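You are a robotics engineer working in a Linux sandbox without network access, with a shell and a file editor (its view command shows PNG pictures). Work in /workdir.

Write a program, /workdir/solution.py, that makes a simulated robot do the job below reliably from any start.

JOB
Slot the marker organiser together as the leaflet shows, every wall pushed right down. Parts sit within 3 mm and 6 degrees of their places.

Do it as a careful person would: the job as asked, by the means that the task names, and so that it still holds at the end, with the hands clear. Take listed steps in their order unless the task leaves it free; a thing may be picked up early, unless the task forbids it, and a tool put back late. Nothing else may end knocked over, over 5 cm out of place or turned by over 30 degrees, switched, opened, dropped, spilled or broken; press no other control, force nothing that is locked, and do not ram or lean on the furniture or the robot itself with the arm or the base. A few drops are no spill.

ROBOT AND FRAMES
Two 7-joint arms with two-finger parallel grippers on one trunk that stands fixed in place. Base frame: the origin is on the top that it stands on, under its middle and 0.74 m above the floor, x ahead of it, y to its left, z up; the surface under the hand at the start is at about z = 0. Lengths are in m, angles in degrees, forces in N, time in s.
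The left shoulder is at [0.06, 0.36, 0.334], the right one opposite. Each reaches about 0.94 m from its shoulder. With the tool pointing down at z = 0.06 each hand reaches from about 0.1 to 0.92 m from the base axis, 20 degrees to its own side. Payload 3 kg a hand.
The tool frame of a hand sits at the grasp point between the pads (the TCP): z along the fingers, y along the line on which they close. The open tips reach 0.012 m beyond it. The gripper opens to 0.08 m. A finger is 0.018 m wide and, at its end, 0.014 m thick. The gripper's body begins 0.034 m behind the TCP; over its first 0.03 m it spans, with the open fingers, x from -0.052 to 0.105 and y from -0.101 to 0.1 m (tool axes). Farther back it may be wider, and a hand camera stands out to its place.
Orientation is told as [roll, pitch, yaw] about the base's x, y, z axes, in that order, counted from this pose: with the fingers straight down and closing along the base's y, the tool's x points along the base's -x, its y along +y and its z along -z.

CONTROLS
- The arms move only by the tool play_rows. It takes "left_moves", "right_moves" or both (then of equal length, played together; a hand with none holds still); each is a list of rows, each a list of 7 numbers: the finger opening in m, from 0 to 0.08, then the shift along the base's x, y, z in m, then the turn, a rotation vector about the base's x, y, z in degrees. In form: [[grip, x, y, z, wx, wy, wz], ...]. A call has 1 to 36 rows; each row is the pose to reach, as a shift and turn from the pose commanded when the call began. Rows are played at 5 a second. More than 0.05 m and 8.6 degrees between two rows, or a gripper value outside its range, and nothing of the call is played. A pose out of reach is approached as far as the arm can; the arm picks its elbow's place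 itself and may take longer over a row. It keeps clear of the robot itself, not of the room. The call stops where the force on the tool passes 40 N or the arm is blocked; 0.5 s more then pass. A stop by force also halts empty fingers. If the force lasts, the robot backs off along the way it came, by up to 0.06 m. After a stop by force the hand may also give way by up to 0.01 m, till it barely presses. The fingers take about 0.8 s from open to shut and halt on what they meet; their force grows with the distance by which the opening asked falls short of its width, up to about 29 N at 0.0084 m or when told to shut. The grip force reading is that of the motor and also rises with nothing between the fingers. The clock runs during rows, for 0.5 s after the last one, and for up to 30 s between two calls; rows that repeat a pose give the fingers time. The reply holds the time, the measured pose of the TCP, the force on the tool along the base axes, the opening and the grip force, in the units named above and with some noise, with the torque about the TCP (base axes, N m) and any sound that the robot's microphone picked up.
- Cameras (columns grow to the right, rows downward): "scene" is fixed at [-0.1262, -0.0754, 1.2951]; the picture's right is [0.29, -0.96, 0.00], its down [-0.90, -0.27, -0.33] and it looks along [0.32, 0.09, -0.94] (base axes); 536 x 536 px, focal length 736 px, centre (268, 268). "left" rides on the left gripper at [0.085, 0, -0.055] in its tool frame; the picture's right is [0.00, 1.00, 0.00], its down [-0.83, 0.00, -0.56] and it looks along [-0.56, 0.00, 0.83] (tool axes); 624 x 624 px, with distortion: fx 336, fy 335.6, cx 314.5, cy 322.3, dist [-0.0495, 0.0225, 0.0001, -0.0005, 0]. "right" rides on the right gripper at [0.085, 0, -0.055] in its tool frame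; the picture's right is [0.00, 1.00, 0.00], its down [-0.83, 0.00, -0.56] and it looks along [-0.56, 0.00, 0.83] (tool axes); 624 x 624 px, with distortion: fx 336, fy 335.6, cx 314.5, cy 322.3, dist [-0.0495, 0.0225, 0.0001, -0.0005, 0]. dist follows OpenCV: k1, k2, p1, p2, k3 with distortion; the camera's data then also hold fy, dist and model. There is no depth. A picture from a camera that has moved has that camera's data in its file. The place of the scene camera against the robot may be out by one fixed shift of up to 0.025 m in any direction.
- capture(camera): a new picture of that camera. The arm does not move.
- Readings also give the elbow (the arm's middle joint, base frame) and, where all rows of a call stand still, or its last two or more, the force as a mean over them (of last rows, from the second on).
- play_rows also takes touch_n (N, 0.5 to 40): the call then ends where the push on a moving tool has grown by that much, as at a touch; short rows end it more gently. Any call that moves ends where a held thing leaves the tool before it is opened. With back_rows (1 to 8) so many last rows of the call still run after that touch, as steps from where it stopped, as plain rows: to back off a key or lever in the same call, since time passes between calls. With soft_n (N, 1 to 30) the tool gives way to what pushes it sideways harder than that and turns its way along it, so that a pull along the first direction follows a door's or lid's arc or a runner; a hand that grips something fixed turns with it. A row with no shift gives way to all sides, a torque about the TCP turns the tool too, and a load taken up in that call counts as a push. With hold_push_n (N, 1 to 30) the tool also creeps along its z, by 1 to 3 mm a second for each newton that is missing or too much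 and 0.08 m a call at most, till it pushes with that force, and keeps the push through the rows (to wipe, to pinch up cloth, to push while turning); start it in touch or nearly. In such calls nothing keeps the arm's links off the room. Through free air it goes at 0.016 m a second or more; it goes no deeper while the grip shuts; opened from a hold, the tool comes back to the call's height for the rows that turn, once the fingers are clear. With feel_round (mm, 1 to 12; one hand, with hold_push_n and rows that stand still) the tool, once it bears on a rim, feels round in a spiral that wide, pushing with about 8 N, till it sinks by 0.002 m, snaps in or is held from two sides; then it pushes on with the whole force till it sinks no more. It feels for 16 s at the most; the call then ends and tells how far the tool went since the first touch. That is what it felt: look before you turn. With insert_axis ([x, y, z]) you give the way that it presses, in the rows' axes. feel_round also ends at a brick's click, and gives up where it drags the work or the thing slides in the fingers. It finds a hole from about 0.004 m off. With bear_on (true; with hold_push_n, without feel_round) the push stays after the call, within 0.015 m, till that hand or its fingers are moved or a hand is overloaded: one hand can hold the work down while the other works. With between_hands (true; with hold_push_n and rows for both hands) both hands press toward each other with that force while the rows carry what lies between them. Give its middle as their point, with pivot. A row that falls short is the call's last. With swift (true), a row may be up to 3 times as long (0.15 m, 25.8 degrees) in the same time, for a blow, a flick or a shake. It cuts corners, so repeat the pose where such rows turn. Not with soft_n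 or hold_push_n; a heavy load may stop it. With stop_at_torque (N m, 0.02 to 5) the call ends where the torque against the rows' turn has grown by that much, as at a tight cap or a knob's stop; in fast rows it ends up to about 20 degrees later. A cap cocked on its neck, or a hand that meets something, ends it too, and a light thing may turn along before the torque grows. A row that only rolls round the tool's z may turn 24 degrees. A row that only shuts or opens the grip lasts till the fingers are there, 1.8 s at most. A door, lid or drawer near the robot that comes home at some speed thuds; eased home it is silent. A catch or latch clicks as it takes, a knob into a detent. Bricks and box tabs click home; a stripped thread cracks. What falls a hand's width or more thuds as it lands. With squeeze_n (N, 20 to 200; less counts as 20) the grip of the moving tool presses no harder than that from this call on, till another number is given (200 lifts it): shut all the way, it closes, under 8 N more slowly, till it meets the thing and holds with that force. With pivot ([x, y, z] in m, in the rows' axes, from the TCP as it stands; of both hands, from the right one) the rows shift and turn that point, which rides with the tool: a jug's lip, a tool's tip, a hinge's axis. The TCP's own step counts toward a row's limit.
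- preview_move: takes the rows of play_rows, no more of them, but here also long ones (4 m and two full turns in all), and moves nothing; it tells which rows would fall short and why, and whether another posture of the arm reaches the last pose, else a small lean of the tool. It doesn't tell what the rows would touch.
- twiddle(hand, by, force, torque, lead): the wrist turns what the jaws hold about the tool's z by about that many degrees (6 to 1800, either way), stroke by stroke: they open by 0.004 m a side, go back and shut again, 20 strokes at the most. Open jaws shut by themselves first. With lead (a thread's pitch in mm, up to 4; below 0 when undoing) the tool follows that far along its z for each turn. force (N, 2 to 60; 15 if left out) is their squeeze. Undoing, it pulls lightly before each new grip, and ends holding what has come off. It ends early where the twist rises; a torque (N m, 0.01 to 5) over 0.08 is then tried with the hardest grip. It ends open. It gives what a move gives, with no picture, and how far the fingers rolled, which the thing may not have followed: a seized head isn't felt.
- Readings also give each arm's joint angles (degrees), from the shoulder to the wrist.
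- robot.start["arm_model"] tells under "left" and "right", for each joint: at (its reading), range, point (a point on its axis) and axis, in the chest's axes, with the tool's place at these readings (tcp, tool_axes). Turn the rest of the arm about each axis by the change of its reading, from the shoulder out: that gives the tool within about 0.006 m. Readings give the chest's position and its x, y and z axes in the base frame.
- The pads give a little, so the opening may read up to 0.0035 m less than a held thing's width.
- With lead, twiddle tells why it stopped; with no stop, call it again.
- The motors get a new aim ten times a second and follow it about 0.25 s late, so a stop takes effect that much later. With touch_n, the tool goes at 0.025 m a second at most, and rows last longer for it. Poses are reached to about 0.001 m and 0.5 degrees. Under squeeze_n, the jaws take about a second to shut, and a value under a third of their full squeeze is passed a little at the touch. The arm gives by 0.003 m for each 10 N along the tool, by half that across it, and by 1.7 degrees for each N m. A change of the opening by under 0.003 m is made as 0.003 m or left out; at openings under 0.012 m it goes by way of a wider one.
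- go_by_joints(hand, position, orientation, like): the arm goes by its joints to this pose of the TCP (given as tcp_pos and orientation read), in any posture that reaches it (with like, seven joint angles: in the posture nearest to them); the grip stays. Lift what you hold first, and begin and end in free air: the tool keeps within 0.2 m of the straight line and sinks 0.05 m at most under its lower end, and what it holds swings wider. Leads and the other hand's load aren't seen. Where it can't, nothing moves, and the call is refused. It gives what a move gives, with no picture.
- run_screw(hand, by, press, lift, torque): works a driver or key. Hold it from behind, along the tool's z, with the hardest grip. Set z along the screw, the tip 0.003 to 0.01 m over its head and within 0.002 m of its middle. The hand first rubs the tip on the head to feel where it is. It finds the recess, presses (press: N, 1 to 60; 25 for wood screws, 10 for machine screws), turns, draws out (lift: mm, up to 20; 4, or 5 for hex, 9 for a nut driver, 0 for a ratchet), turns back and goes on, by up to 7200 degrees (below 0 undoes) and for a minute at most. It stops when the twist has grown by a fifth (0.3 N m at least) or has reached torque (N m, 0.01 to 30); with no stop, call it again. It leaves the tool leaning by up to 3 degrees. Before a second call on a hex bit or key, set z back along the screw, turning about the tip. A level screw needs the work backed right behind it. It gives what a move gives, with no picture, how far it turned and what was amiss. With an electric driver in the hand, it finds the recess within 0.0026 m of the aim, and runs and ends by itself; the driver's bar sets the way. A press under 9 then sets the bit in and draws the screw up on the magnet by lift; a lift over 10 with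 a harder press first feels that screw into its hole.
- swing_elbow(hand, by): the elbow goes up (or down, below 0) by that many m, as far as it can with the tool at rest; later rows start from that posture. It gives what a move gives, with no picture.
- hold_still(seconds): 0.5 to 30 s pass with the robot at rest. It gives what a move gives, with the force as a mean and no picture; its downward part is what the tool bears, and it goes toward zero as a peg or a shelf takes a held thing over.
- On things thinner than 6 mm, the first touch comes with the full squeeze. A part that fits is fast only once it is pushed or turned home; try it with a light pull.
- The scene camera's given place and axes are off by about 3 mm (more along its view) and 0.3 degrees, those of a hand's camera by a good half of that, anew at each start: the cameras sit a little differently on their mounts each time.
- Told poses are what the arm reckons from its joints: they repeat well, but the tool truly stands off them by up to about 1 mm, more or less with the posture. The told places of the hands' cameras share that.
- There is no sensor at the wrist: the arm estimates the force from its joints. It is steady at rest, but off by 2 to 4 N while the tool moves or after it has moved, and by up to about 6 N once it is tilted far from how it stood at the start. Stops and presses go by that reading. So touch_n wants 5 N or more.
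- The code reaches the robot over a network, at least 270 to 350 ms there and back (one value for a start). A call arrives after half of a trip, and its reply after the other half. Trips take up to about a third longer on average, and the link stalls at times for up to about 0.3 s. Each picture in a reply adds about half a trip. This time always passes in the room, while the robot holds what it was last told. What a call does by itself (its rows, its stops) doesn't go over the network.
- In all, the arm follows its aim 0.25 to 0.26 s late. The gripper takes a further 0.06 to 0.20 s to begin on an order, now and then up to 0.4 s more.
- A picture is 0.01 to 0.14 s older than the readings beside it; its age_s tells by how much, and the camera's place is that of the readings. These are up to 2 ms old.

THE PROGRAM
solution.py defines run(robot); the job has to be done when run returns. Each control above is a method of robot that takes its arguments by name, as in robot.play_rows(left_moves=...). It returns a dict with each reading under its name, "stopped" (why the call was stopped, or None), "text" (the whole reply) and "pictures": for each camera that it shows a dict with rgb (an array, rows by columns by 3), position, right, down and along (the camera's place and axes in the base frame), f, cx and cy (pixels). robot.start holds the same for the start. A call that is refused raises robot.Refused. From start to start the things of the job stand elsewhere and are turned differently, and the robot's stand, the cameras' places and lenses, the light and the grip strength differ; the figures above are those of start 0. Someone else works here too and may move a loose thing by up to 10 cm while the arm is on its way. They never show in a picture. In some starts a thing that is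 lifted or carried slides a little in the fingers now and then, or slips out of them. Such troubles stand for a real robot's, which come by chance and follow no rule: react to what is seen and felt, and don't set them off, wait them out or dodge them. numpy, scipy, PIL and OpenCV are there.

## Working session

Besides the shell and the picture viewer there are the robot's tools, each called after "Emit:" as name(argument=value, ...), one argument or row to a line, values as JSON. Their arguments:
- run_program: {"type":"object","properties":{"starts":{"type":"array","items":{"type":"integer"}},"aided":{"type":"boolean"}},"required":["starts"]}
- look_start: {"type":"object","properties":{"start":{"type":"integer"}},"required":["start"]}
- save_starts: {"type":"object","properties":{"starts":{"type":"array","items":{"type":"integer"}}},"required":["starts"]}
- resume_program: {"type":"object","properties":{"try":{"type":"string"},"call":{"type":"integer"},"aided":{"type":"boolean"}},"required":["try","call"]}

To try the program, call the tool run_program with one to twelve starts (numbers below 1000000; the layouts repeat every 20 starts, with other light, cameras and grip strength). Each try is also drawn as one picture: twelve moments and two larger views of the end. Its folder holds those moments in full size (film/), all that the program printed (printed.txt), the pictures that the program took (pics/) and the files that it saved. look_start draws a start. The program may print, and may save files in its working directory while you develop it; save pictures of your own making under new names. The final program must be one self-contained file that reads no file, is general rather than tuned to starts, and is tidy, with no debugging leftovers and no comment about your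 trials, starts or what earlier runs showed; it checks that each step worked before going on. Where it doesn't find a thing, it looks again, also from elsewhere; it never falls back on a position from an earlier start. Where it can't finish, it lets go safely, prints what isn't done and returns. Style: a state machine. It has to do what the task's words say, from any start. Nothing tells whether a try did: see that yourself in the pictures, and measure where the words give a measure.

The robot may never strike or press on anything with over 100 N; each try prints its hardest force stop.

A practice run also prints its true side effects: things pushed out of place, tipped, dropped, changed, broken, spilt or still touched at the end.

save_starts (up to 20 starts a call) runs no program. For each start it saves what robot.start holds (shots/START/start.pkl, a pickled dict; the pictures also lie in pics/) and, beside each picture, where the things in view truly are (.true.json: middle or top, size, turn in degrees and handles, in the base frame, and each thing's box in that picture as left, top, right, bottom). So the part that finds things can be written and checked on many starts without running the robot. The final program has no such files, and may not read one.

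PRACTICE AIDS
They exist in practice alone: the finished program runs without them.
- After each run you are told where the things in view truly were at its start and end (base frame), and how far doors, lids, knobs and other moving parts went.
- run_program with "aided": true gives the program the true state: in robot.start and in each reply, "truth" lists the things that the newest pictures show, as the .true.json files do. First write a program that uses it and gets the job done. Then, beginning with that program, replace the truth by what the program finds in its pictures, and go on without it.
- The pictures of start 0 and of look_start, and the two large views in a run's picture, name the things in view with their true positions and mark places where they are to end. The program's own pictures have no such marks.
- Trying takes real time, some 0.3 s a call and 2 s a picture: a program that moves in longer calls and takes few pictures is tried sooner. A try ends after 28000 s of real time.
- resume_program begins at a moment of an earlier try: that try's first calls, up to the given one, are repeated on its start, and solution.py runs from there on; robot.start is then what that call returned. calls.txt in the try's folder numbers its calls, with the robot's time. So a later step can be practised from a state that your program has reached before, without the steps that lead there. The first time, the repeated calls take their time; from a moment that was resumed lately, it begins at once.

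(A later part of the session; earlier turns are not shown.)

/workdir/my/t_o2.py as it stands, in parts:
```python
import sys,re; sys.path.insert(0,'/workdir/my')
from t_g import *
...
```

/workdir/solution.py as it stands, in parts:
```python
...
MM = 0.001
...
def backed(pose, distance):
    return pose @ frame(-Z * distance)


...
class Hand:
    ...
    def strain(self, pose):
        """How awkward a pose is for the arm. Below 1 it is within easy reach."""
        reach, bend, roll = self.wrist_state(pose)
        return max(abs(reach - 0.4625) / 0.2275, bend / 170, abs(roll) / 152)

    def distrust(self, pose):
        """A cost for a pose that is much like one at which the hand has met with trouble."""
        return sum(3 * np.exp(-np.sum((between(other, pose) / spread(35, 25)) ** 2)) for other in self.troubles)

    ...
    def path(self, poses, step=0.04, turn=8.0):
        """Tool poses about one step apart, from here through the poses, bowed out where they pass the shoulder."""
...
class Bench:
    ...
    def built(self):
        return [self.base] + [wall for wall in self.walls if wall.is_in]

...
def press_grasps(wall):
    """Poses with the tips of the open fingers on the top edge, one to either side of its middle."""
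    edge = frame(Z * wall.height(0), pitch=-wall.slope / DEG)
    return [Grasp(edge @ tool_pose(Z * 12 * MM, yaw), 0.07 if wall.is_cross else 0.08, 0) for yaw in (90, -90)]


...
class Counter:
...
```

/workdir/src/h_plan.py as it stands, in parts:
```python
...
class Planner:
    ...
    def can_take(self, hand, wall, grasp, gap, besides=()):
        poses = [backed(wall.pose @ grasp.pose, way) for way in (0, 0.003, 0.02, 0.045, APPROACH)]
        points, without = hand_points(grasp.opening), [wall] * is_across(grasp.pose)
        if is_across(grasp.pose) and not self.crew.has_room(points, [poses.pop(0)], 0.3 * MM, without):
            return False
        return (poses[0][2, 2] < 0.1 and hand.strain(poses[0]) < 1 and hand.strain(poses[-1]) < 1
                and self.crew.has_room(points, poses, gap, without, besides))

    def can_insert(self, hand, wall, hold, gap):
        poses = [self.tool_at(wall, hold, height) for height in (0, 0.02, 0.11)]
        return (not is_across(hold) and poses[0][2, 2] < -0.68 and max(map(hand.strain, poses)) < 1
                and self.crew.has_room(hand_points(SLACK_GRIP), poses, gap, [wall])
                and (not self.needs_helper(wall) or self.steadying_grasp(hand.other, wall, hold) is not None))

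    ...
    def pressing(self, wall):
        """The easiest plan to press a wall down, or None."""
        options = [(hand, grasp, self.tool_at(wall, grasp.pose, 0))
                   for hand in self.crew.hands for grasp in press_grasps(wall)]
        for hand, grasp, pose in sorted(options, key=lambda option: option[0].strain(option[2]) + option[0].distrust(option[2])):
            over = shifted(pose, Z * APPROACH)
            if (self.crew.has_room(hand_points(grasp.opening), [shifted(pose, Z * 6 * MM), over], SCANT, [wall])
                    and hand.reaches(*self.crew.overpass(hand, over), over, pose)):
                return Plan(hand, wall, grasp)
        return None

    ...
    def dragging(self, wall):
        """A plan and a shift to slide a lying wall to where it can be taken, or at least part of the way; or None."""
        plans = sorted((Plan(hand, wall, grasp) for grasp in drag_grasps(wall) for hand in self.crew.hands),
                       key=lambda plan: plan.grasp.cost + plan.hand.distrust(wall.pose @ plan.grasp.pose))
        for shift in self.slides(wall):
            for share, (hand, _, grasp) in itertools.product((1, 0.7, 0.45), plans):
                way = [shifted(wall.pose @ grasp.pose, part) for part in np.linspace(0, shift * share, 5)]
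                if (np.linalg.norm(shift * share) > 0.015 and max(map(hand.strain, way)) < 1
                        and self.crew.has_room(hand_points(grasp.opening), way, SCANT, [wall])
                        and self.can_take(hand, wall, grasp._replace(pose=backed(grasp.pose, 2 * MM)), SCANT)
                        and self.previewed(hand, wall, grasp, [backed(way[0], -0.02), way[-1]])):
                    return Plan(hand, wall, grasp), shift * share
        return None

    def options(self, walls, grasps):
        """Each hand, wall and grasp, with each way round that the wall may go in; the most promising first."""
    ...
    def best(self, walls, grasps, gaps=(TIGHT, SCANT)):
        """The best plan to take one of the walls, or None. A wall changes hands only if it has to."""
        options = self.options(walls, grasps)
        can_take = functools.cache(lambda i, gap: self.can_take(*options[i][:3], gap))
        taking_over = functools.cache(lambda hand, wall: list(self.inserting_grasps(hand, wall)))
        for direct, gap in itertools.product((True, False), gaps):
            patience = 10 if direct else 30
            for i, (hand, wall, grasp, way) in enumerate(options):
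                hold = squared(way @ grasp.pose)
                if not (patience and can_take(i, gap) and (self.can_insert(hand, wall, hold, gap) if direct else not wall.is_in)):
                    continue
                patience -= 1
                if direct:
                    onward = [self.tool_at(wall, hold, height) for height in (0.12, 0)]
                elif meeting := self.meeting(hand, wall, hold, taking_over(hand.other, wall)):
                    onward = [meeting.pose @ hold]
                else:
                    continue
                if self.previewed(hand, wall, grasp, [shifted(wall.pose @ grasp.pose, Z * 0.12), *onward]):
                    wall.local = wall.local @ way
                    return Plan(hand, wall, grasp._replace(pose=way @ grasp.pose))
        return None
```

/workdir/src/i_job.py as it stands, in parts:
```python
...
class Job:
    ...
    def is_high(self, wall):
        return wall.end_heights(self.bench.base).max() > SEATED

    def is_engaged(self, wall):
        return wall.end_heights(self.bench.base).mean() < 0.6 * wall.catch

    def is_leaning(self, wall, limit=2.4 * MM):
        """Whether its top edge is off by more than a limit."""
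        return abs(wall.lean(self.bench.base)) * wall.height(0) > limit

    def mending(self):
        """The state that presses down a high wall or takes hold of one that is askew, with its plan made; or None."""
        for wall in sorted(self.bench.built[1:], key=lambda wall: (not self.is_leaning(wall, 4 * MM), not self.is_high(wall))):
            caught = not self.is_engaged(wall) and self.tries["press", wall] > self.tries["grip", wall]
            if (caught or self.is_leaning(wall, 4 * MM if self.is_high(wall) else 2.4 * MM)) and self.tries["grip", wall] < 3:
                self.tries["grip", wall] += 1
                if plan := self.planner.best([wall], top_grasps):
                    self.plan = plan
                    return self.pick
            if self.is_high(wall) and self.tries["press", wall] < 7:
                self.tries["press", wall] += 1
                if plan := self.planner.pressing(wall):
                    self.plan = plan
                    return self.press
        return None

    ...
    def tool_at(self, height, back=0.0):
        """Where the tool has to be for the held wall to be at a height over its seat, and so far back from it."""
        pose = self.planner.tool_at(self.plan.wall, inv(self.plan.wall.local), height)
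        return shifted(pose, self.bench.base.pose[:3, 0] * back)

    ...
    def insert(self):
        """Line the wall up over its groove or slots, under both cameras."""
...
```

```bash
cd /workdir; cat src/*.py > solution.py; cat > my/lint.py <<'E'
import ast,re,collections,builtins,sys
src=open('/workdir/solution.py').read(); t=ast.parse(src)
words=collections.Counter(re.findall(r'[A-Za-z_]\w*',re.sub(r'""".*?"""','',src,flags=re.S)))
for n in ast.walk(t):
    if isinstance(n,(ast.FunctionDef,ast.ClassDef)) and words[n.name]<2: print('unused def',n.name)
    if isinstance(n,ast.Name) and isinstance(n.ctx,ast.Store) and words[n.id]<2: print('unused name',n.id,n.lineno)
    if isinstance(n,ast.Attribute) and isinstance(n.ctx,ast.Store) and words[n.attr]<2: print('unused attr',n.attr)
    if isinstance(n,ast.FunctionDef):
        loads={m.id for m in ast.walk(n) if isinstance(m,ast.Name) and isinstance(m.ctx,ast.Load)}
        for a in n.args.args:
            if a.arg not in loads and a.arg!='self': print('unused arg',n.name,a.arg)
        for m in ast.walk(n):
            if isinstance(m,ast.Name) and isinstance(m.ctx,ast.Store) and m.id not in loads and m.id!='_': print('unused local',n.name,m.id)
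defined={m.id for m in ast.walk(t) if isinstance(m,ast.Name) and isinstance(m.ctx,ast.Store)}|{m.name for m in ast.walk(t) if isinstance(m,(ast.FunctionDef,ast.ClassDef,ast.ExceptHandler))}|{m.arg for m in ast.walk(t) if isinstance(m,ast.arg)}|{(a.asname or a.name) for m in ast.walk(t) if isinstance(m,(ast.Import,ast.ImportFrom)) for a in m.names}|set(dir(builtins))
for m in ast.walk(t):
    if isinstance(m,ast.Name) and m.id not in defined: print('undefined',m.id,m.lineno)
print('long lines',[i+1 for i,l in enumerate(src.split('\n')) if len(l)>125], len(src.split('\n')))
E
python3 my/lint.py; ls runs | tail -5; ls runs/043_start49 | head -30
```

```text
long lines [1409, 1493, 1544, 1546] 1954
043_start32
043_start33
043_start49
044_start32
045_start32
calls.txt
ck_000_survey.ck
ck_060_choose.ck
ck_061_pick.ck
ck_067_bring.ck
ck_069_recover.ck
ck_070_look_again.ck
ck_130_choose.ck
ck_131_pick.ck
ck_137_bring.ck
ck_140_m.ck
ck_141_insert.ck
ck_146_m.ck
ck_149_m.ck
ck_149_seat.ck
ck_158_let_go.ck
ck_158_m.ck
ck_158_straighten.ck
ck_162_choose.ck
ck_162_m.ck
ck_169_pick.ck
ck_175_bring.ck
ck_177_recover.ck
ck_178_look_again.ck
ck_208_choose.ck
ck_209_press.ck
ck_215_m.ck
ck_225_choose.ck
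ck_225_m.ck
ck_229_pick.ck
```

```bash
cd /workdir; python3 - <<'E'
import sys; sys.path.insert(0,'/workdir/my'); from ed import *
sub('src/h_plan.py','[backed(way[0], -0.02), way[-1]]','[backed(way[0], -0.01), way[-1]]')
sub('src/h_plan.py','''        options = [(hand, grasp, self.tool_at(wall, grasp.pose, 0))
                   for hand in self.crew.hands for grasp in press_grasps(wall)]
        for hand, grasp, pose in sorted(options, key=lambda option: option[0].strain(option[2]) + option[0].distrust(option[2])):
''','''        options = [(hand, self.tool_at(wall, grasp.pose, 0), grasp)
                   for hand in self.crew.hands for grasp in press_grasps(wall)]
        options.sort(key=lambda option: option[0].strain(option[1]) + option[0].distrust(option[1]))
        for hand, pose, grasp in options:
''')
sub('src/h_plan.py','''                if not (patience and can_take(i, gap) and (self.can_insert(hand, wall, hold, gap) if direct else not wall.is_in)):
''','''                if not (patience and can_take(i, gap)
                        and (self.can_insert(hand, wall, hold, gap) if direct else not wall.is_in)):
''')
sub('src/i_job.py','''        for wall in sorted(self.bench.built[1:], key=lambda wall: (not self.is_leaning(wall, 4 * MM), not self.is_high(wall))):
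            caught = not self.is_engaged(wall) and self.tries["press", wall] > self.tries["grip", wall]
            if (caught or self.is_leaning(wall, 4 * MM if self.is_high(wall) else 2.4 * MM)) and self.tries["grip", wall] < 3:
''','''        walls = self.bench.built[1:]
        for wall in sorted(walls, key=lambda wall: (not self.is_leaning(wall, 4 * MM), not self.is_high(wall))):
            caught = not self.is_engaged(wall) and self.tries["press", wall] > self.tries["grip", wall]
            askew = self.is_leaning(wall, 4 * MM if self.is_high(wall) else 2.4 * MM)
            if (caught or askew) and self.tries["grip", wall] < 3:
''')
E
cat src/*.py > solution.py; python3 my/lint.py
```

```text
long lines [1409, 1493, 1544, 1546] 1954
Traceback (most recent call last):
  File "<stdin>", line 2, in <module>
  File "/workdir/my/ed.py", line 2, in sub
    f='/workdir/src/'+f; s=open(f).read(); assert s.count(a)==1,(f,a,s.count(a)); open(f,'w').write(s.replace(a,b))
                           ~~~~^^^
FileNotFoundError: [Errno 2] No such file or directory: '/workdir/src/src/h_plan.py'
```

```bash
cd /workdir; python3 - <<'E'
import sys; sys.path.insert(0,'/workdir/my'); from ed import *
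sub('h_plan.py','[backed(way[0], -0.02), way[-1]]','[backed(way[0], -0.01), way[-1]]')
sub('h_plan.py','''        options = [(hand, grasp, self.tool_at(wall, grasp.pose, 0))
                   for hand in self.crew.hands for grasp in press_grasps(wall)]
        for hand, grasp, pose in sorted(options, key=lambda option: option[0].strain(option[2]) + option[0].distrust(option[2])):
''','''        options = [(hand, self.tool_at(wall, grasp.pose, 0), grasp)
                   for hand in self.crew.hands for grasp in press_grasps(wall)]
        options.sort(key=lambda option: option[0].strain(option[1]) + option[0].distrust(option[1]))
        for hand, pose, grasp in options:
''')
sub('h_plan.py','''                if not (patience and can_take(i, gap) and (self.can_insert(hand, wall, hold, gap) if direct else not wall.is_in)):
''','''                if not (patience and can_take(i, gap)
                        and (self.can_insert(hand, wall, hold, gap) if direct else not wall.is_in)):
''')
sub('i_job.py','''        for wall in sorted(self.bench.built[1:], key=lambda wall: (not self.is_leaning(wall, 4 * MM), not self.is_high(wall))):
            caught = not self.is_engaged(wall) and self.tries["press", wall] > self.tries["grip", wall]
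            if (caught or self.is_leaning(wall, 4 * MM if self.is_high(wall) else 2.4 * MM)) and self.tries["grip", wall] < 3:
''','''        walls = self.bench.built[1:]
        for wall in sorted(walls, key=lambda wall: (not self.is_leaning(wall, 4 * MM), not self.is_high(wall))):
            caught = not self.is_engaged(wall) and self.tries["press", wall] > self.tries["grip", wall]
            askew = self.is_leaning(wall, 4 * MM if self.is_high(wall) else 2.4 * MM)
            if (caught or askew) and self.tries["grip", wall] < 3:
''')
E
cat src/*.py > solution.py; python3 my/lint.py; cp -r src src_bak_2020
```

```text
long lines [] 1958
```

Emit:
run_program(
  starts=[118,101,102,103],
  aided=false,
)

```text
start 118: the program ran to its end; ended at 1202 s after 687 calls; force stops 0; side effects: none; picture: runs/046_start118/film.png
truly, at the start (base frame, m): yellow long wall middle [0.311, 0.272, 0.034], turned -90.0 degrees; orange long wall middle [0.187, 0.272, 0.041], turned -90.0 degrees; red long wall middle [0.373, 0.272, 0.048], turned -90.0 degrees; blue long wall middle [0.249, 0.272, 0.055], turned -90.0 degrees; sloping cross wall middle [0.265, -0.088, 0.052], turned 0.0 degrees; sloping cross wall middle [0.265, -0.128, 0.052], turned -180.0 degrees; sloping cross wall middle [0.265, -0.168, 0.052], turned 0.0 degrees; sloping cross wall middle [0.265, -0.208, 0.052], turned 0.0 degrees; sloping cross wall middle [0.265, -0.248, 0.052], turned -180.0 degrees; organiser leaflet middle [0.585, 0.05, 0.133], turned -90.0 degrees; organiser work board middle [0.305, 0.05, 0.012], turned -90.0 degrees; grooved organiser base middle [0.265, 0.05, 0.019], turned -90.0 degrees
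truly, at the end (base frame, m): yellow long wall middle [0.207, 0.05, 0.046], turned -90.0 degrees; orange long wall middle [0.247, 0.05, 0.053], turned -90.0 degrees; red long wall middle [0.287, 0.05, 0.06], turned -90.0 degrees; blue long wall middle [0.326, 0.05, 0.067], turned -90.0 degrees; sloping cross wall middle [0.267, 0.05, 0.073], turned 0.0 degrees; sloping cross wall middle [0.266, 0.122, 0.073], turned 0.0 degrees; sloping cross wall middle [0.267, 0.086, 0.073], turned 0.0 degrees; sloping cross wall middle [0.267, 0.014, 0.073], turned 0.0 degrees; sloping cross wall middle [0.267, -0.021, 0.072], turned 0.0 degrees

start 101: the program ran to its end; ended at 1129 s after 648 calls; force stops 0; side effects: none; picture: runs/046_start101/film.png
truly, at the start (base frame, m): yellow long wall middle [0.311, 0.172, 0.034], turned -90.0 degrees; orange long wall middle [0.187, 0.172, 0.041], turned -90.0 degrees; red long wall middle [0.373, 0.172, 0.048], turned -90.0 degrees; blue long wall middle [0.249, 0.172, 0.055], turned -90.0 degrees; sloping cross wall middle [0.265, -0.188, 0.052], turned 0.0 degrees; sloping cross wall middle [0.265, -0.228, 0.052], turned -180.0 degrees; sloping cross wall middle [0.265, -0.268, 0.052], turned 0.0 degrees; sloping cross wall middle [0.265, -0.308, 0.052], turned 0.0 degrees; sloping cross wall middle [0.265, -0.348, 0.052], turned -180.0 degrees; organiser leaflet middle [0.584, -0.016, 0.133], turned -91.0 degrees; organiser work board middle [0.305, -0.05, 0.012], turned -90.0 degrees; grooved organiser base middle [0.265, -0.05, 0.019], turned -90.0 degrees
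truly, at the end (base frame, m): yellow long wall middle [0.203, -0.052, 0.046], turned -90.0 degrees; orange long wall middle [0.243, -0.052, 0.053], turned -90.0 degrees; red long wall middle [0.283, -0.052, 0.06], turned -90.0 degrees; blue long wall middle [0.323, -0.052, 0.067], turned -90.0 degrees; sloping cross wall middle [0.264, 0.02, 0.073], turned 0.0 degrees; sloping cross wall middle [0.263, -0.088, 0.073], turned 0.0 degrees; sloping cross wall middle [0.264, -0.052, 0.073], turned 0.0 degrees; sloping cross wall middle [0.264, -0.016, 0.073], turned 0.0 degrees; sloping cross wall middle [0.263, -0.124, 0.072], turned 0.0 degrees

start 102: the program ran to its end; ended at 1159 s after 650 calls; force stops 0; side effects: none; picture: runs/046_start102/film.png
truly, at the start (base frame, m): yellow long wall middle [0.361, 0.222, 0.034], turned -90.0 degrees; orange long wall middle [0.237, 0.222, 0.041], turned -90.0 degrees; red long wall middle [0.423, 0.222, 0.048], turned -90.0 degrees; blue long wall middle [0.299, 0.222, 0.055], turned -90.0 degrees; sloping cross wall middle [0.315, -0.138, 0.052], turned 0.0 degrees; sloping cross wall middle [0.315, -0.178, 0.052], turned -180.0 degrees; sloping cross wall middle [0.315, -0.218, 0.052], turned 0.0 degrees; sloping cross wall middle [0.315, -0.258, 0.052], turned 0.0 degrees; sloping cross wall middle [0.315, -0.298, 0.052], turned -180.0 degrees; organiser leaflet middle [0.636, -0.092, 0.133], turned -93.0 degrees; organiser work board middle [0.355, 0.0, 0.012], turned -90.0 degrees; grooved organiser base middle [0.315, 0.0, 0.019], turned -90.0 degrees
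truly, at the end (base frame, m): yellow long wall middle [0.259, -0.001, 0.046], turned -90.0 degrees; orange long wall middle [0.299, -0.001, 0.053], turned -90.0 degrees; red long wall middle [0.339, -0.001, 0.06], turned -90.0 degrees; blue long wall middle [0.379, -0.001, 0.066], turned -90.0 degrees; sloping cross wall middle [0.319, -0.073, 0.072], turned 0.0 degrees; sloping cross wall middle [0.319, -0.037, 0.073], turned 0.0 degrees; sloping cross wall middle [0.319, -0.001, 0.073], turned 0.0 degrees; sloping cross wall middle [0.319, 0.035, 0.073], turned 0.0 degrees; sloping cross wall middle [0.319, 0.071, 0.073], turned 0.0 degrees

start 103: the program ran to its end; ended at 1367 s after 733 calls; force stops 0; side effects: none; picture: runs/046_start103/film.png
truly, at the start (base frame, m): yellow long wall middle [0.361, 0.172, 0.034], turned -90.0 degrees; orange long wall middle [0.237, 0.172, 0.041], turned -90.0 degrees; red long wall middle [0.423, 0.172, 0.048], turned -90.0 degrees; blue long wall middle [0.299, 0.172, 0.055], turned -90.0 degrees; sloping cross wall middle [0.315, -0.188, 0.052], turned 0.0 degrees; sloping cross wall middle [0.315, -0.228, 0.052], turned -180.0 degrees; sloping cross wall middle [0.315, -0.268, 0.052], turned 0.0 degrees; sloping cross wall middle [0.315, -0.308, 0.052], turned 0.0 degrees; sloping cross wall middle [0.315, -0.348, 0.052], turned -180.0 degrees; organiser leaflet middle [0.629, 0.07, 0.133], turned -91.0 degrees; organiser work board middle [0.355, -0.05, 0.012], turned -90.0 degrees
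truly, at the end (base frame, m): yellow long wall middle [0.26, -0.052, 0.046], turned -90.0 degrees; orange long wall middle [0.3, -0.052, 0.053], turned -90.0 degrees; red long wall middle [0.34, -0.052, 0.06], turned -90.0 degrees; blue long wall middle [0.38, -0.052, 0.067], turned -90.0 degrees; sloping cross wall middle [0.32, -0.052, 0.072], turned 0.0 degrees; sloping cross wall middle [0.32, -0.088, 0.074], turned 0.0 degrees; sloping cross wall middle [0.32, -0.016, 0.073], turned 0.0 degrees; sloping cross wall middle [0.319, 0.02, 0.073], turned 0.0 degrees; sloping cross wall middle [0.32, -0.124, 0.073], turned 0.0 degrees
```

```bash
cd /workdir; for r in runs/046_*; do echo $r; cat $r/printed.txt; ls $r; tail -2 $r/calls.txt | cut -c1-300; done; cat src/*.py | cmp - solution.py && echo same
```

```text
runs/046_start101
calls.txt
film
film.png
pics
printed.txt
solution.py
647 1127.1 s play_rows
648 1128.8 s swing_elbow
runs/046_start102
calls.txt
film
film.png
pics
printed.txt
solution.py
649 1157.2 s play_rows
650 1158.8 s swing_elbow
runs/046_start103
calls.txt
film
film.png
pics
printed.txt
solution.py
732 1365.3 s play_rows
733 1366.8 s swing_elbow
runs/046_start118
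calls.txt
film
film.png
pics
printed.txt
solution.py
686 1200.4 s play_rows
687 1202.2 s swing_elbow
same
```

View /workdir/runs/046_start103/film.png

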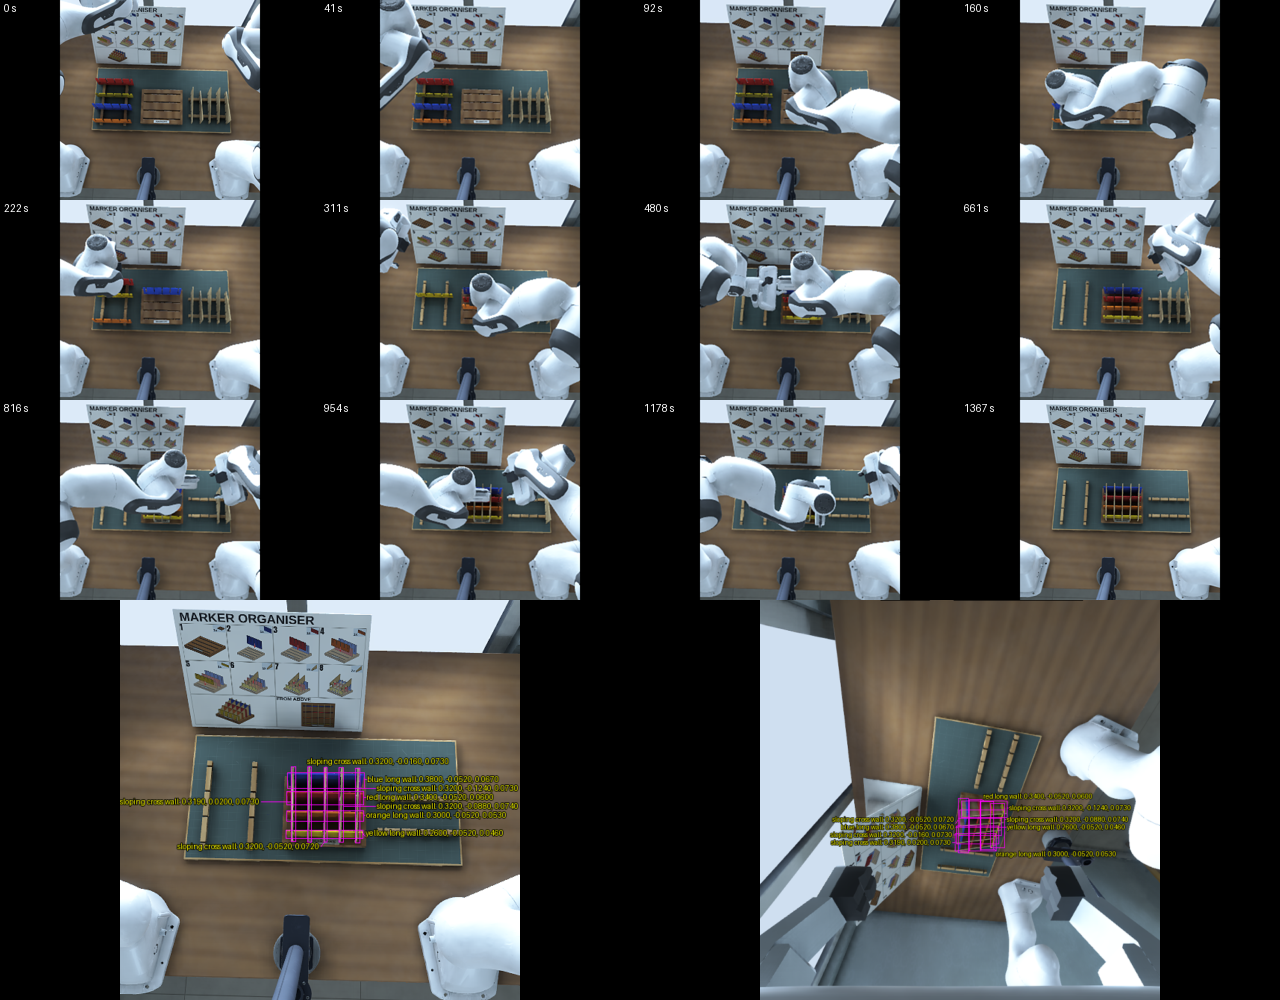

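View /workdir/runs/043_start15/film.png

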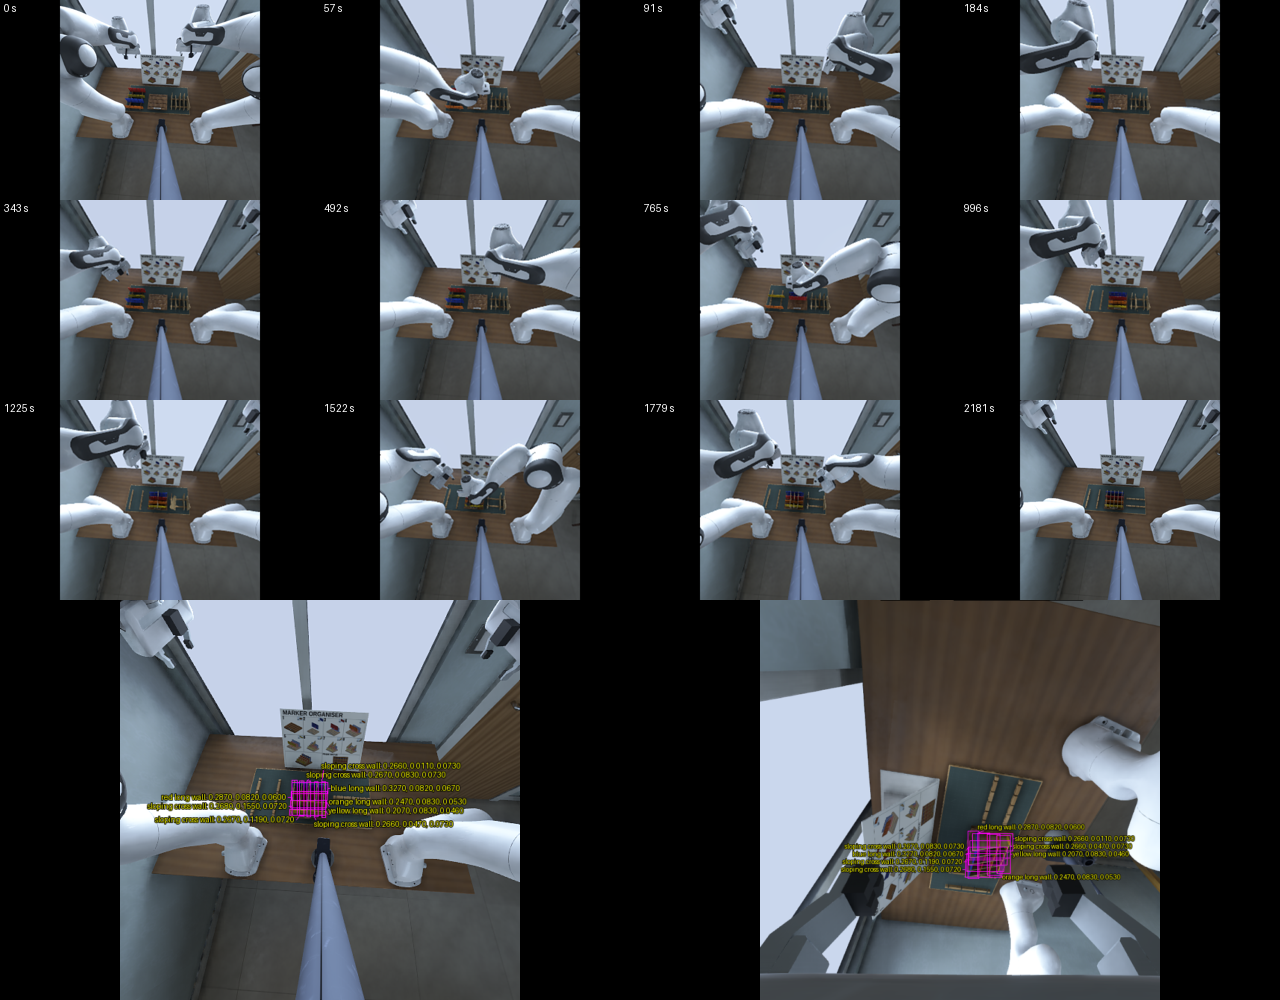

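Emit:
run_program(
  starts=[104,105,106,107,108,109,110,111],
  aided=false,
)

```text
start 104: the program ran to its end; ended at 1391 s after 770 calls; force stops 0; side effects: none; picture: runs/047_start104/film.png
truly, at the start (base frame, m): yellow long wall middle [0.361, 0.272, 0.034], turned -90.0 degrees; orange long wall middle [0.237, 0.272, 0.041], turned -90.0 degrees; red long wall middle [0.423, 0.272, 0.048], turned -90.0 degrees; blue long wall middle [0.299, 0.272, 0.055], turned -90.0 degrees; sloping cross wall middle [0.315, -0.088, 0.052], turned 0.0 degrees; sloping cross wall middle [0.315, -0.128, 0.052], turned -180.0 degrees; sloping cross wall middle [0.315, -0.168, 0.052], turned 0.0 degrees; sloping cross wall middle [0.315, -0.208, 0.052], turned 0.0 degrees; sloping cross wall middle [0.315, -0.248, 0.052], turned -180.0 degrees; organiser leaflet middle [0.629, 0.0, 0.133], turned -91.0 degrees; organiser work board middle [0.355, 0.05, 0.012], turned -90.0 degrees; grooved organiser base middle [0.315, 0.05, 0.019], turned -90.0 degrees
truly, at the end (base frame, m): yellow long wall middle [0.256, 0.048, 0.046], turned -89.0 degrees; orange long wall middle [0.296, 0.048, 0.053], turned -89.0 degrees; red long wall middle [0.336, 0.049, 0.06], turned -89.0 degrees; blue long wall middle [0.376, 0.049, 0.067], turned -89.0 degrees; sloping cross wall middle [0.317, -0.023, 0.072], turned 1.0 degrees; sloping cross wall middle [0.317, 0.013, 0.073], turned 1.0 degrees; sloping cross wall middle [0.316, 0.049, 0.075], turned 1.0 degrees; sloping cross wall middle [0.316, 0.085, 0.074], turned 1.0 degrees; sloping cross wall middle [0.315, 0.121, 0.074], turned 1.0 degrees
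bring: stopped in row 4 (left hand): the held thing left the tool; the commanded pose is now the measured one

start 105: the program ran to its end; ended at 1220 s after 691 calls; force stops 0; side effects: none; picture: runs/047_start105/film.png
truly, at the start (base frame, m): yellow long wall middle [0.361, 0.372, 0.034], turned -90.0 degrees; orange long wall middle [0.237, 0.372, 0.041], turned -90.0 degrees; red long wall middle [0.423, 0.372, 0.048], turned -90.0 degrees; blue long wall middle [0.299, 0.372, 0.055], turned -90.0 degrees; sloping cross wall middle [0.315, 0.012, 0.052], turned 0.0 degrees; sloping cross wall middle [0.315, -0.028, 0.052], turned -180.0 degrees; sloping cross wall middle [0.315, -0.068, 0.052], turned 0.0 degrees; sloping cross wall middle [0.315, -0.108, 0.052], turned 0.0 degrees; sloping cross wall middle [0.315, -0.148, 0.052], turned -180.0 degrees; organiser leaflet middle [0.634, 0.135, 0.133], turned -93.0 degrees; organiser work board middle [0.355, 0.15, 0.012], turned -90.0 degrees; grooved organiser base middle [0.315, 0.15, 0.019], turned -90.0 degrees
truly, at the end (base frame, m): yellow long wall middle [0.257, 0.152, 0.046], turned -90.0 degrees; orange long wall middle [0.297, 0.152, 0.053], turned 90.0 degrees; red long wall middle [0.337, 0.152, 0.06], turned -90.0 degrees; blue long wall middle [0.376, 0.152, 0.067], turned -90.0 degrees; sloping cross wall middle [0.317, 0.224, 0.072], turned 0.0 degrees; sloping cross wall middle [0.317, 0.116, 0.073], turned 0.0 degrees; sloping cross wall middle [0.316, 0.152, 0.074], turned 0.0 degrees; sloping cross wall middle [0.317, 0.188, 0.073], turned 0.0 degrees; sloping cross wall middle [0.316, 0.08, 0.073], turned 0.0 degrees
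let_go: the right hand fell short

start 106: the program ran to its end; ended at 1114 s after 620 calls; force stops 0; side effects: none; picture: runs/047_start106/film.png
truly, at the start (base frame, m): yellow long wall middle [0.311, 0.272, 0.034], turned -90.0 degrees; orange long wall middle [0.187, 0.272, 0.041], turned -90.0 degrees; red long wall middle [0.373, 0.272, 0.048], turned -90.0 degrees; blue long wall middle [0.249, 0.272, 0.055], turned -90.0 degrees; sloping cross wall middle [0.265, -0.088, 0.052], turned 0.0 degrees; sloping cross wall middle [0.265, -0.128, 0.052], turned -180.0 degrees; sloping cross wall middle [0.265, -0.168, 0.052], turned 0.0 degrees; sloping cross wall middle [0.265, -0.208, 0.052], turned 0.0 degrees; sloping cross wall middle [0.265, -0.248, 0.052], turned -180.0 degrees; organiser leaflet middle [0.588, 0.057, 0.133], turned -91.0 degrees
truly, at the end (base frame, m): yellow long wall middle [0.205, 0.049, 0.046], turned -90.0 degrees; orange long wall middle [0.245, 0.049, 0.053], turned -90.0 degrees; red long wall middle [0.285, 0.048, 0.06], turned -90.0 degrees; blue long wall middle [0.324, 0.048, 0.067], turned -90.0 degrees; sloping cross wall middle [0.265, 0.049, 0.073], turned 0.0 degrees; sloping cross wall middle [0.265, 0.121, 0.073], turned 0.0 degrees; sloping cross wall middle [0.265, 0.085, 0.073], turned 0.0 degrees; sloping cross wall middle [0.265, 0.013, 0.073], turned 0.0 degrees; sloping cross wall middle [0.265, -0.023, 0.072], turned 0.0 degrees

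start 107: the program ran to its end; ended at 1218 s after 682 calls; force stops 0; side effects: none; picture: runs/047_start107/film.png
truly, at the start (base frame, m): yellow long wall middle [0.361, 0.322, 0.034], turned -90.0 degrees; orange long wall middle [0.237, 0.322, 0.041], turned -90.0 degrees; red long wall middle [0.423, 0.322, 0.048], turned -90.0 degrees; blue long wall middle [0.299, 0.322, 0.055], turned -90.0 degrees; sloping cross wall middle [0.315, -0.038, 0.052], turned 0.0 degrees; sloping cross wall middle [0.315, -0.078, 0.052], turned -180.0 degrees; sloping cross wall middle [0.315, -0.118, 0.052], turned 0.0 degrees; sloping cross wall middle [0.315, -0.158, 0.052], turned 0.0 degrees; sloping cross wall middle [0.315, -0.198, 0.052], turned -180.0 degrees; organiser leaflet middle [0.637, 0.121, 0.133], turned -88.0 degrees; organiser work board middle [0.355, 0.1, 0.012], turned -90.0 degrees; grooved organiser base middle [0.315, 0.1, 0.019], turned -90.0 degrees
truly, at the end (base frame, m): yellow long wall middle [0.255, 0.102, 0.046], turned -90.0 degrees; orange long wall middle [0.295, 0.102, 0.053], turned -90.0 degrees; red long wall middle [0.335, 0.102, 0.06], turned -90.0 degrees; blue long wall middle [0.375, 0.102, 0.067], turned -90.0 degrees; sloping cross wall middle [0.315, 0.03, 0.072], turned 0.0 degrees; sloping cross wall middle [0.315, 0.066, 0.073], turned 0.0 degrees; sloping cross wall middle [0.315, 0.102, 0.073], turned 0.0 degrees; sloping cross wall middle [0.315, 0.138, 0.073], turned 0.0 degrees; sloping cross wall middle [0.315, 0.174, 0.073], turned 0.0 degrees

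start 108: the program ran to its end; ended at 1109 s after 641 calls; force stops 0; side effects: none; picture: runs/047_start108/film.png
truly, at the start (base frame, m): yellow long wall middle [0.311, 0.272, 0.034], turned -90.0 degrees; orange long wall middle [0.187, 0.272, 0.041], turned -90.0 degrees; red long wall middle [0.373, 0.272, 0.048], turned -90.0 degrees; blue long wall middle [0.249, 0.272, 0.055], turned -90.0 degrees; sloping cross wall middle [0.265, -0.088, 0.052], turned 0.0 degrees; sloping cross wall middle [0.265, -0.128, 0.052], turned -180.0 degrees; sloping cross wall middle [0.265, -0.168, 0.052], turned 0.0 degrees; sloping cross wall middle [0.265, -0.208, 0.052], turned 0.0 degrees; sloping cross wall middle [0.265, -0.248, 0.052], turned -180.0 degrees; organiser leaflet middle [0.578, 0.078, 0.133], turned -92.0 degrees; organiser work board middle [0.305, 0.05, 0.012], turned -90.0 degrees; grooved organiser base middle [0.265, 0.05, 0.019], turned -90.0 degrees
truly, at the end (base frame, m): yellow long wall middle [0.204, 0.049, 0.046], turned -90.0 degrees; orange long wall middle [0.244, 0.05, 0.053], turned -90.0 degrees; red long wall middle [0.284, 0.05, 0.06], turned -90.0 degrees; blue long wall middle [0.323, 0.05, 0.067], turned -90.0 degrees; sloping cross wall middle [0.264, 0.05, 0.073], turned 1.0 degrees; sloping cross wall middle [0.263, 0.122, 0.073], turned 1.0 degrees; sloping cross wall middle [0.264, 0.086, 0.073], turned 1.0 degrees; sloping cross wall middle [0.264, 0.014, 0.073], turned 0.0 degrees; sloping cross wall middle [0.264, -0.022, 0.072], turned 1.0 degrees

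start 109: the program ran to its end; ended at 215 s after 99 calls; force stops 0; side effects: pressed on wall right with the arm or base; picture: runs/047_start109/film.png
truly, at the start (base frame, m): yellow long wall middle [0.361, 0.172, 0.034], turned -90.0 degrees; orange long wall middle [0.237, 0.172, 0.041], turned -90.0 degrees; red long wall middle [0.423, 0.172, 0.048], turned -90.0 degrees; blue long wall middle [0.299, 0.172, 0.055], turned -90.0 degrees; sloping cross wall middle [0.315, -0.188, 0.052], turned 0.0 degrees; sloping cross wall middle [0.315, -0.228, 0.052], turned -180.0 degrees; sloping cross wall middle [0.315, -0.268, 0.052], turned 0.0 degrees; sloping cross wall middle [0.315, -0.308, 0.052], turned 0.0 degrees; sloping cross wall middle [0.315, -0.348, 0.052], turned -180.0 degrees; organiser leaflet middle [0.627, -0.059, 0.133], turned -90.0 degrees; organiser work board middle [0.355, -0.05, 0.012], turned -90.0 degrees; grooved organiser base middle [0.315, -0.05, 0.019], turned -90.0 degrees
truly, at the end (base frame, m): yellow long wall middle [0.361, 0.172, 0.034], turned -90.0 degrees; orange long wall middle [0.237, 0.172, 0.041], turned -90.0 degrees; red long wall middle [0.423, 0.172, 0.048], turned -90.0 degrees; blue long wall middle [0.299, 0.172, 0.055], turned -90.0 degrees; sloping cross wall middle [0.315, -0.188, 0.052], turned 0.0 degrees; sloping cross wall middle [0.315, -0.228, 0.052], turned -180.0 degrees; sloping cross wall middle [0.315, -0.268, 0.052], turned 0.0 degrees; sloping cross wall middle [0.315, -0.308, 0.052], turned 0.0 degrees; sloping cross wall middle [0.315, -0.348, 0.052], turned -180.0 degrees
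survey: stopped in row 8 (left hand): the arm was blocked (forearm on something outside); the commanded pose is now the measured one
survey: stopped in row 4 (left hand): the arm was blocked (forearm on something outside); the commanded pose is now the measured one
survey: stopped in row 4 (left hand): the arm was blocked (forearm on something outside); the commanded pose is now the measured one
survey: stopped in row 3 (left hand): the arm was blocked (forearm on something outside); the commanded pose is now the measured one
survey: stopped in row 9 (left hand): the arm was blocked (forearm on something outside); the commanded pose is now the measured one
survey: stopped in row 4 (left hand): the arm was blocked (forearm on something outside); the commanded pose is now the measured one
survey: stopped in row 3 (left hand): the arm was blocked (forearm on something outside); the commanded pose is now the measured one
survey: the left hand fell short
survey: stopped in row 7 (left hand): the arm was blocked (forearm on something outside); the commanded pose is now the measured one
survey: stopped in row 2 (left hand): the arm was blocked (forearm on something outside); the commanded pose is now the measured one
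Not done: the blue is not in the base.
Not done: the red is not in the base.
Not done: the orange is not in the base.
Not done: the yellow is not in the base.
Not done: the cross wall is not in the base.
Not done: the cross wall is not in the base.
Not done: the cross wall is not in the base.
Not done: the cross wall is not in the base.
Not done: the cross wall is not in the base.

start 110: the program ran to its end; ended at 1268 s after 728 calls; force stops 0; side effects: none; picture: runs/047_start110/film.png
truly, at the start (base frame, m): yellow long wall middle [0.311, 0.272, 0.034], turned -90.0 degrees; orange long wall middle [0.187, 0.272, 0.041], turned -90.0 degrees; red long wall middle [0.373, 0.272, 0.048], turned -90.0 degrees; blue long wall middle [0.249, 0.272, 0.055], turned -90.0 degrees; sloping cross wall middle [0.265, -0.088, 0.052], turned 0.0 degrees; sloping cross wall middle [0.265, -0.128, 0.052], turned -180.0 degrees; sloping cross wall middle [0.265, -0.168, 0.052], turned 0.0 degrees; sloping cross wall middle [0.265, -0.208, 0.052], turned 0.0 degrees; sloping cross wall middle [0.265, -0.248, 0.052], turned -180.0 degrees; organiser leaflet middle [0.577, 0.033, 0.133], turned -90.0 degrees
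truly, at the end (base frame, m): yellow long wall middle [0.204, 0.051, 0.046], turned -90.0 degrees; orange long wall middle [0.245, 0.051, 0.053], turned -90.0 degrees; red long wall middle [0.284, 0.051, 0.06], turned -90.0 degrees; blue long wall middle [0.324, 0.052, 0.067], turned -90.0 degrees; sloping cross wall middle [0.265, 0.051, 0.073], turned 0.0 degrees; sloping cross wall middle [0.264, 0.123, 0.073], turned 0.0 degrees; sloping cross wall middle [0.264, 0.087, 0.073], turned 0.0 degrees; sloping cross wall middle [0.265, 0.016, 0.073], turned 0.0 degrees; sloping cross wall middle [0.265, -0.02, 0.073], turned 0.0 degrees
bring: stopped in row 4 (left hand): the held thing left the tool; the commanded pose is now the measured one

start 111: the program ran to its end; ended at 1105 s after 622 calls; force stops 0; side effects: none; picture: runs/047_start111/film.png
truly, at the start (base frame, m): yellow long wall middle [0.361, 0.222, 0.034], turned -90.0 degrees; orange long wall middle [0.237, 0.222, 0.041], turned -90.0 degrees; red long wall middle [0.423, 0.222, 0.048], turned -90.0 degrees; blue long wall middle [0.299, 0.222, 0.055], turned -90.0 degrees; sloping cross wall middle [0.315, -0.138, 0.052], turned 0.0 degrees; sloping cross wall middle [0.315, -0.178, 0.052], turned -180.0 degrees; sloping cross wall middle [0.315, -0.218, 0.052], turned 0.0 degrees; sloping cross wall middle [0.315, -0.258, 0.052], turned 0.0 degrees; sloping cross wall middle [0.315, -0.298, 0.052], turned -180.0 degrees; organiser leaflet middle [0.639, -0.003, 0.133], turned -93.0 degrees; organiser work board middle [0.355, 0.0, 0.012], turned -90.0 degrees
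truly, at the end (base frame, m): yellow long wall middle [0.255, 0.001, 0.046], turned -91.0 degrees; orange long wall middle [0.295, 0.001, 0.053], turned -91.0 degrees; red long wall middle [0.335, 0.0, 0.06], turned -91.0 degrees; blue long wall middle [0.375, 0.0, 0.067], turned -91.0 degrees; sloping cross wall middle [0.314, -0.071, 0.073], turned -1.0 degrees; sloping cross wall middle [0.315, -0.035, 0.073], turned -1.0 degrees; sloping cross wall middle [0.315, 0.001, 0.073], turned -1.0 degrees; sloping cross wall middle [0.316, 0.037, 0.073], turned -1.0 degrees; sloping cross wall middle [0.316, 0.073, 0.073], turned -1.0 degrees
```

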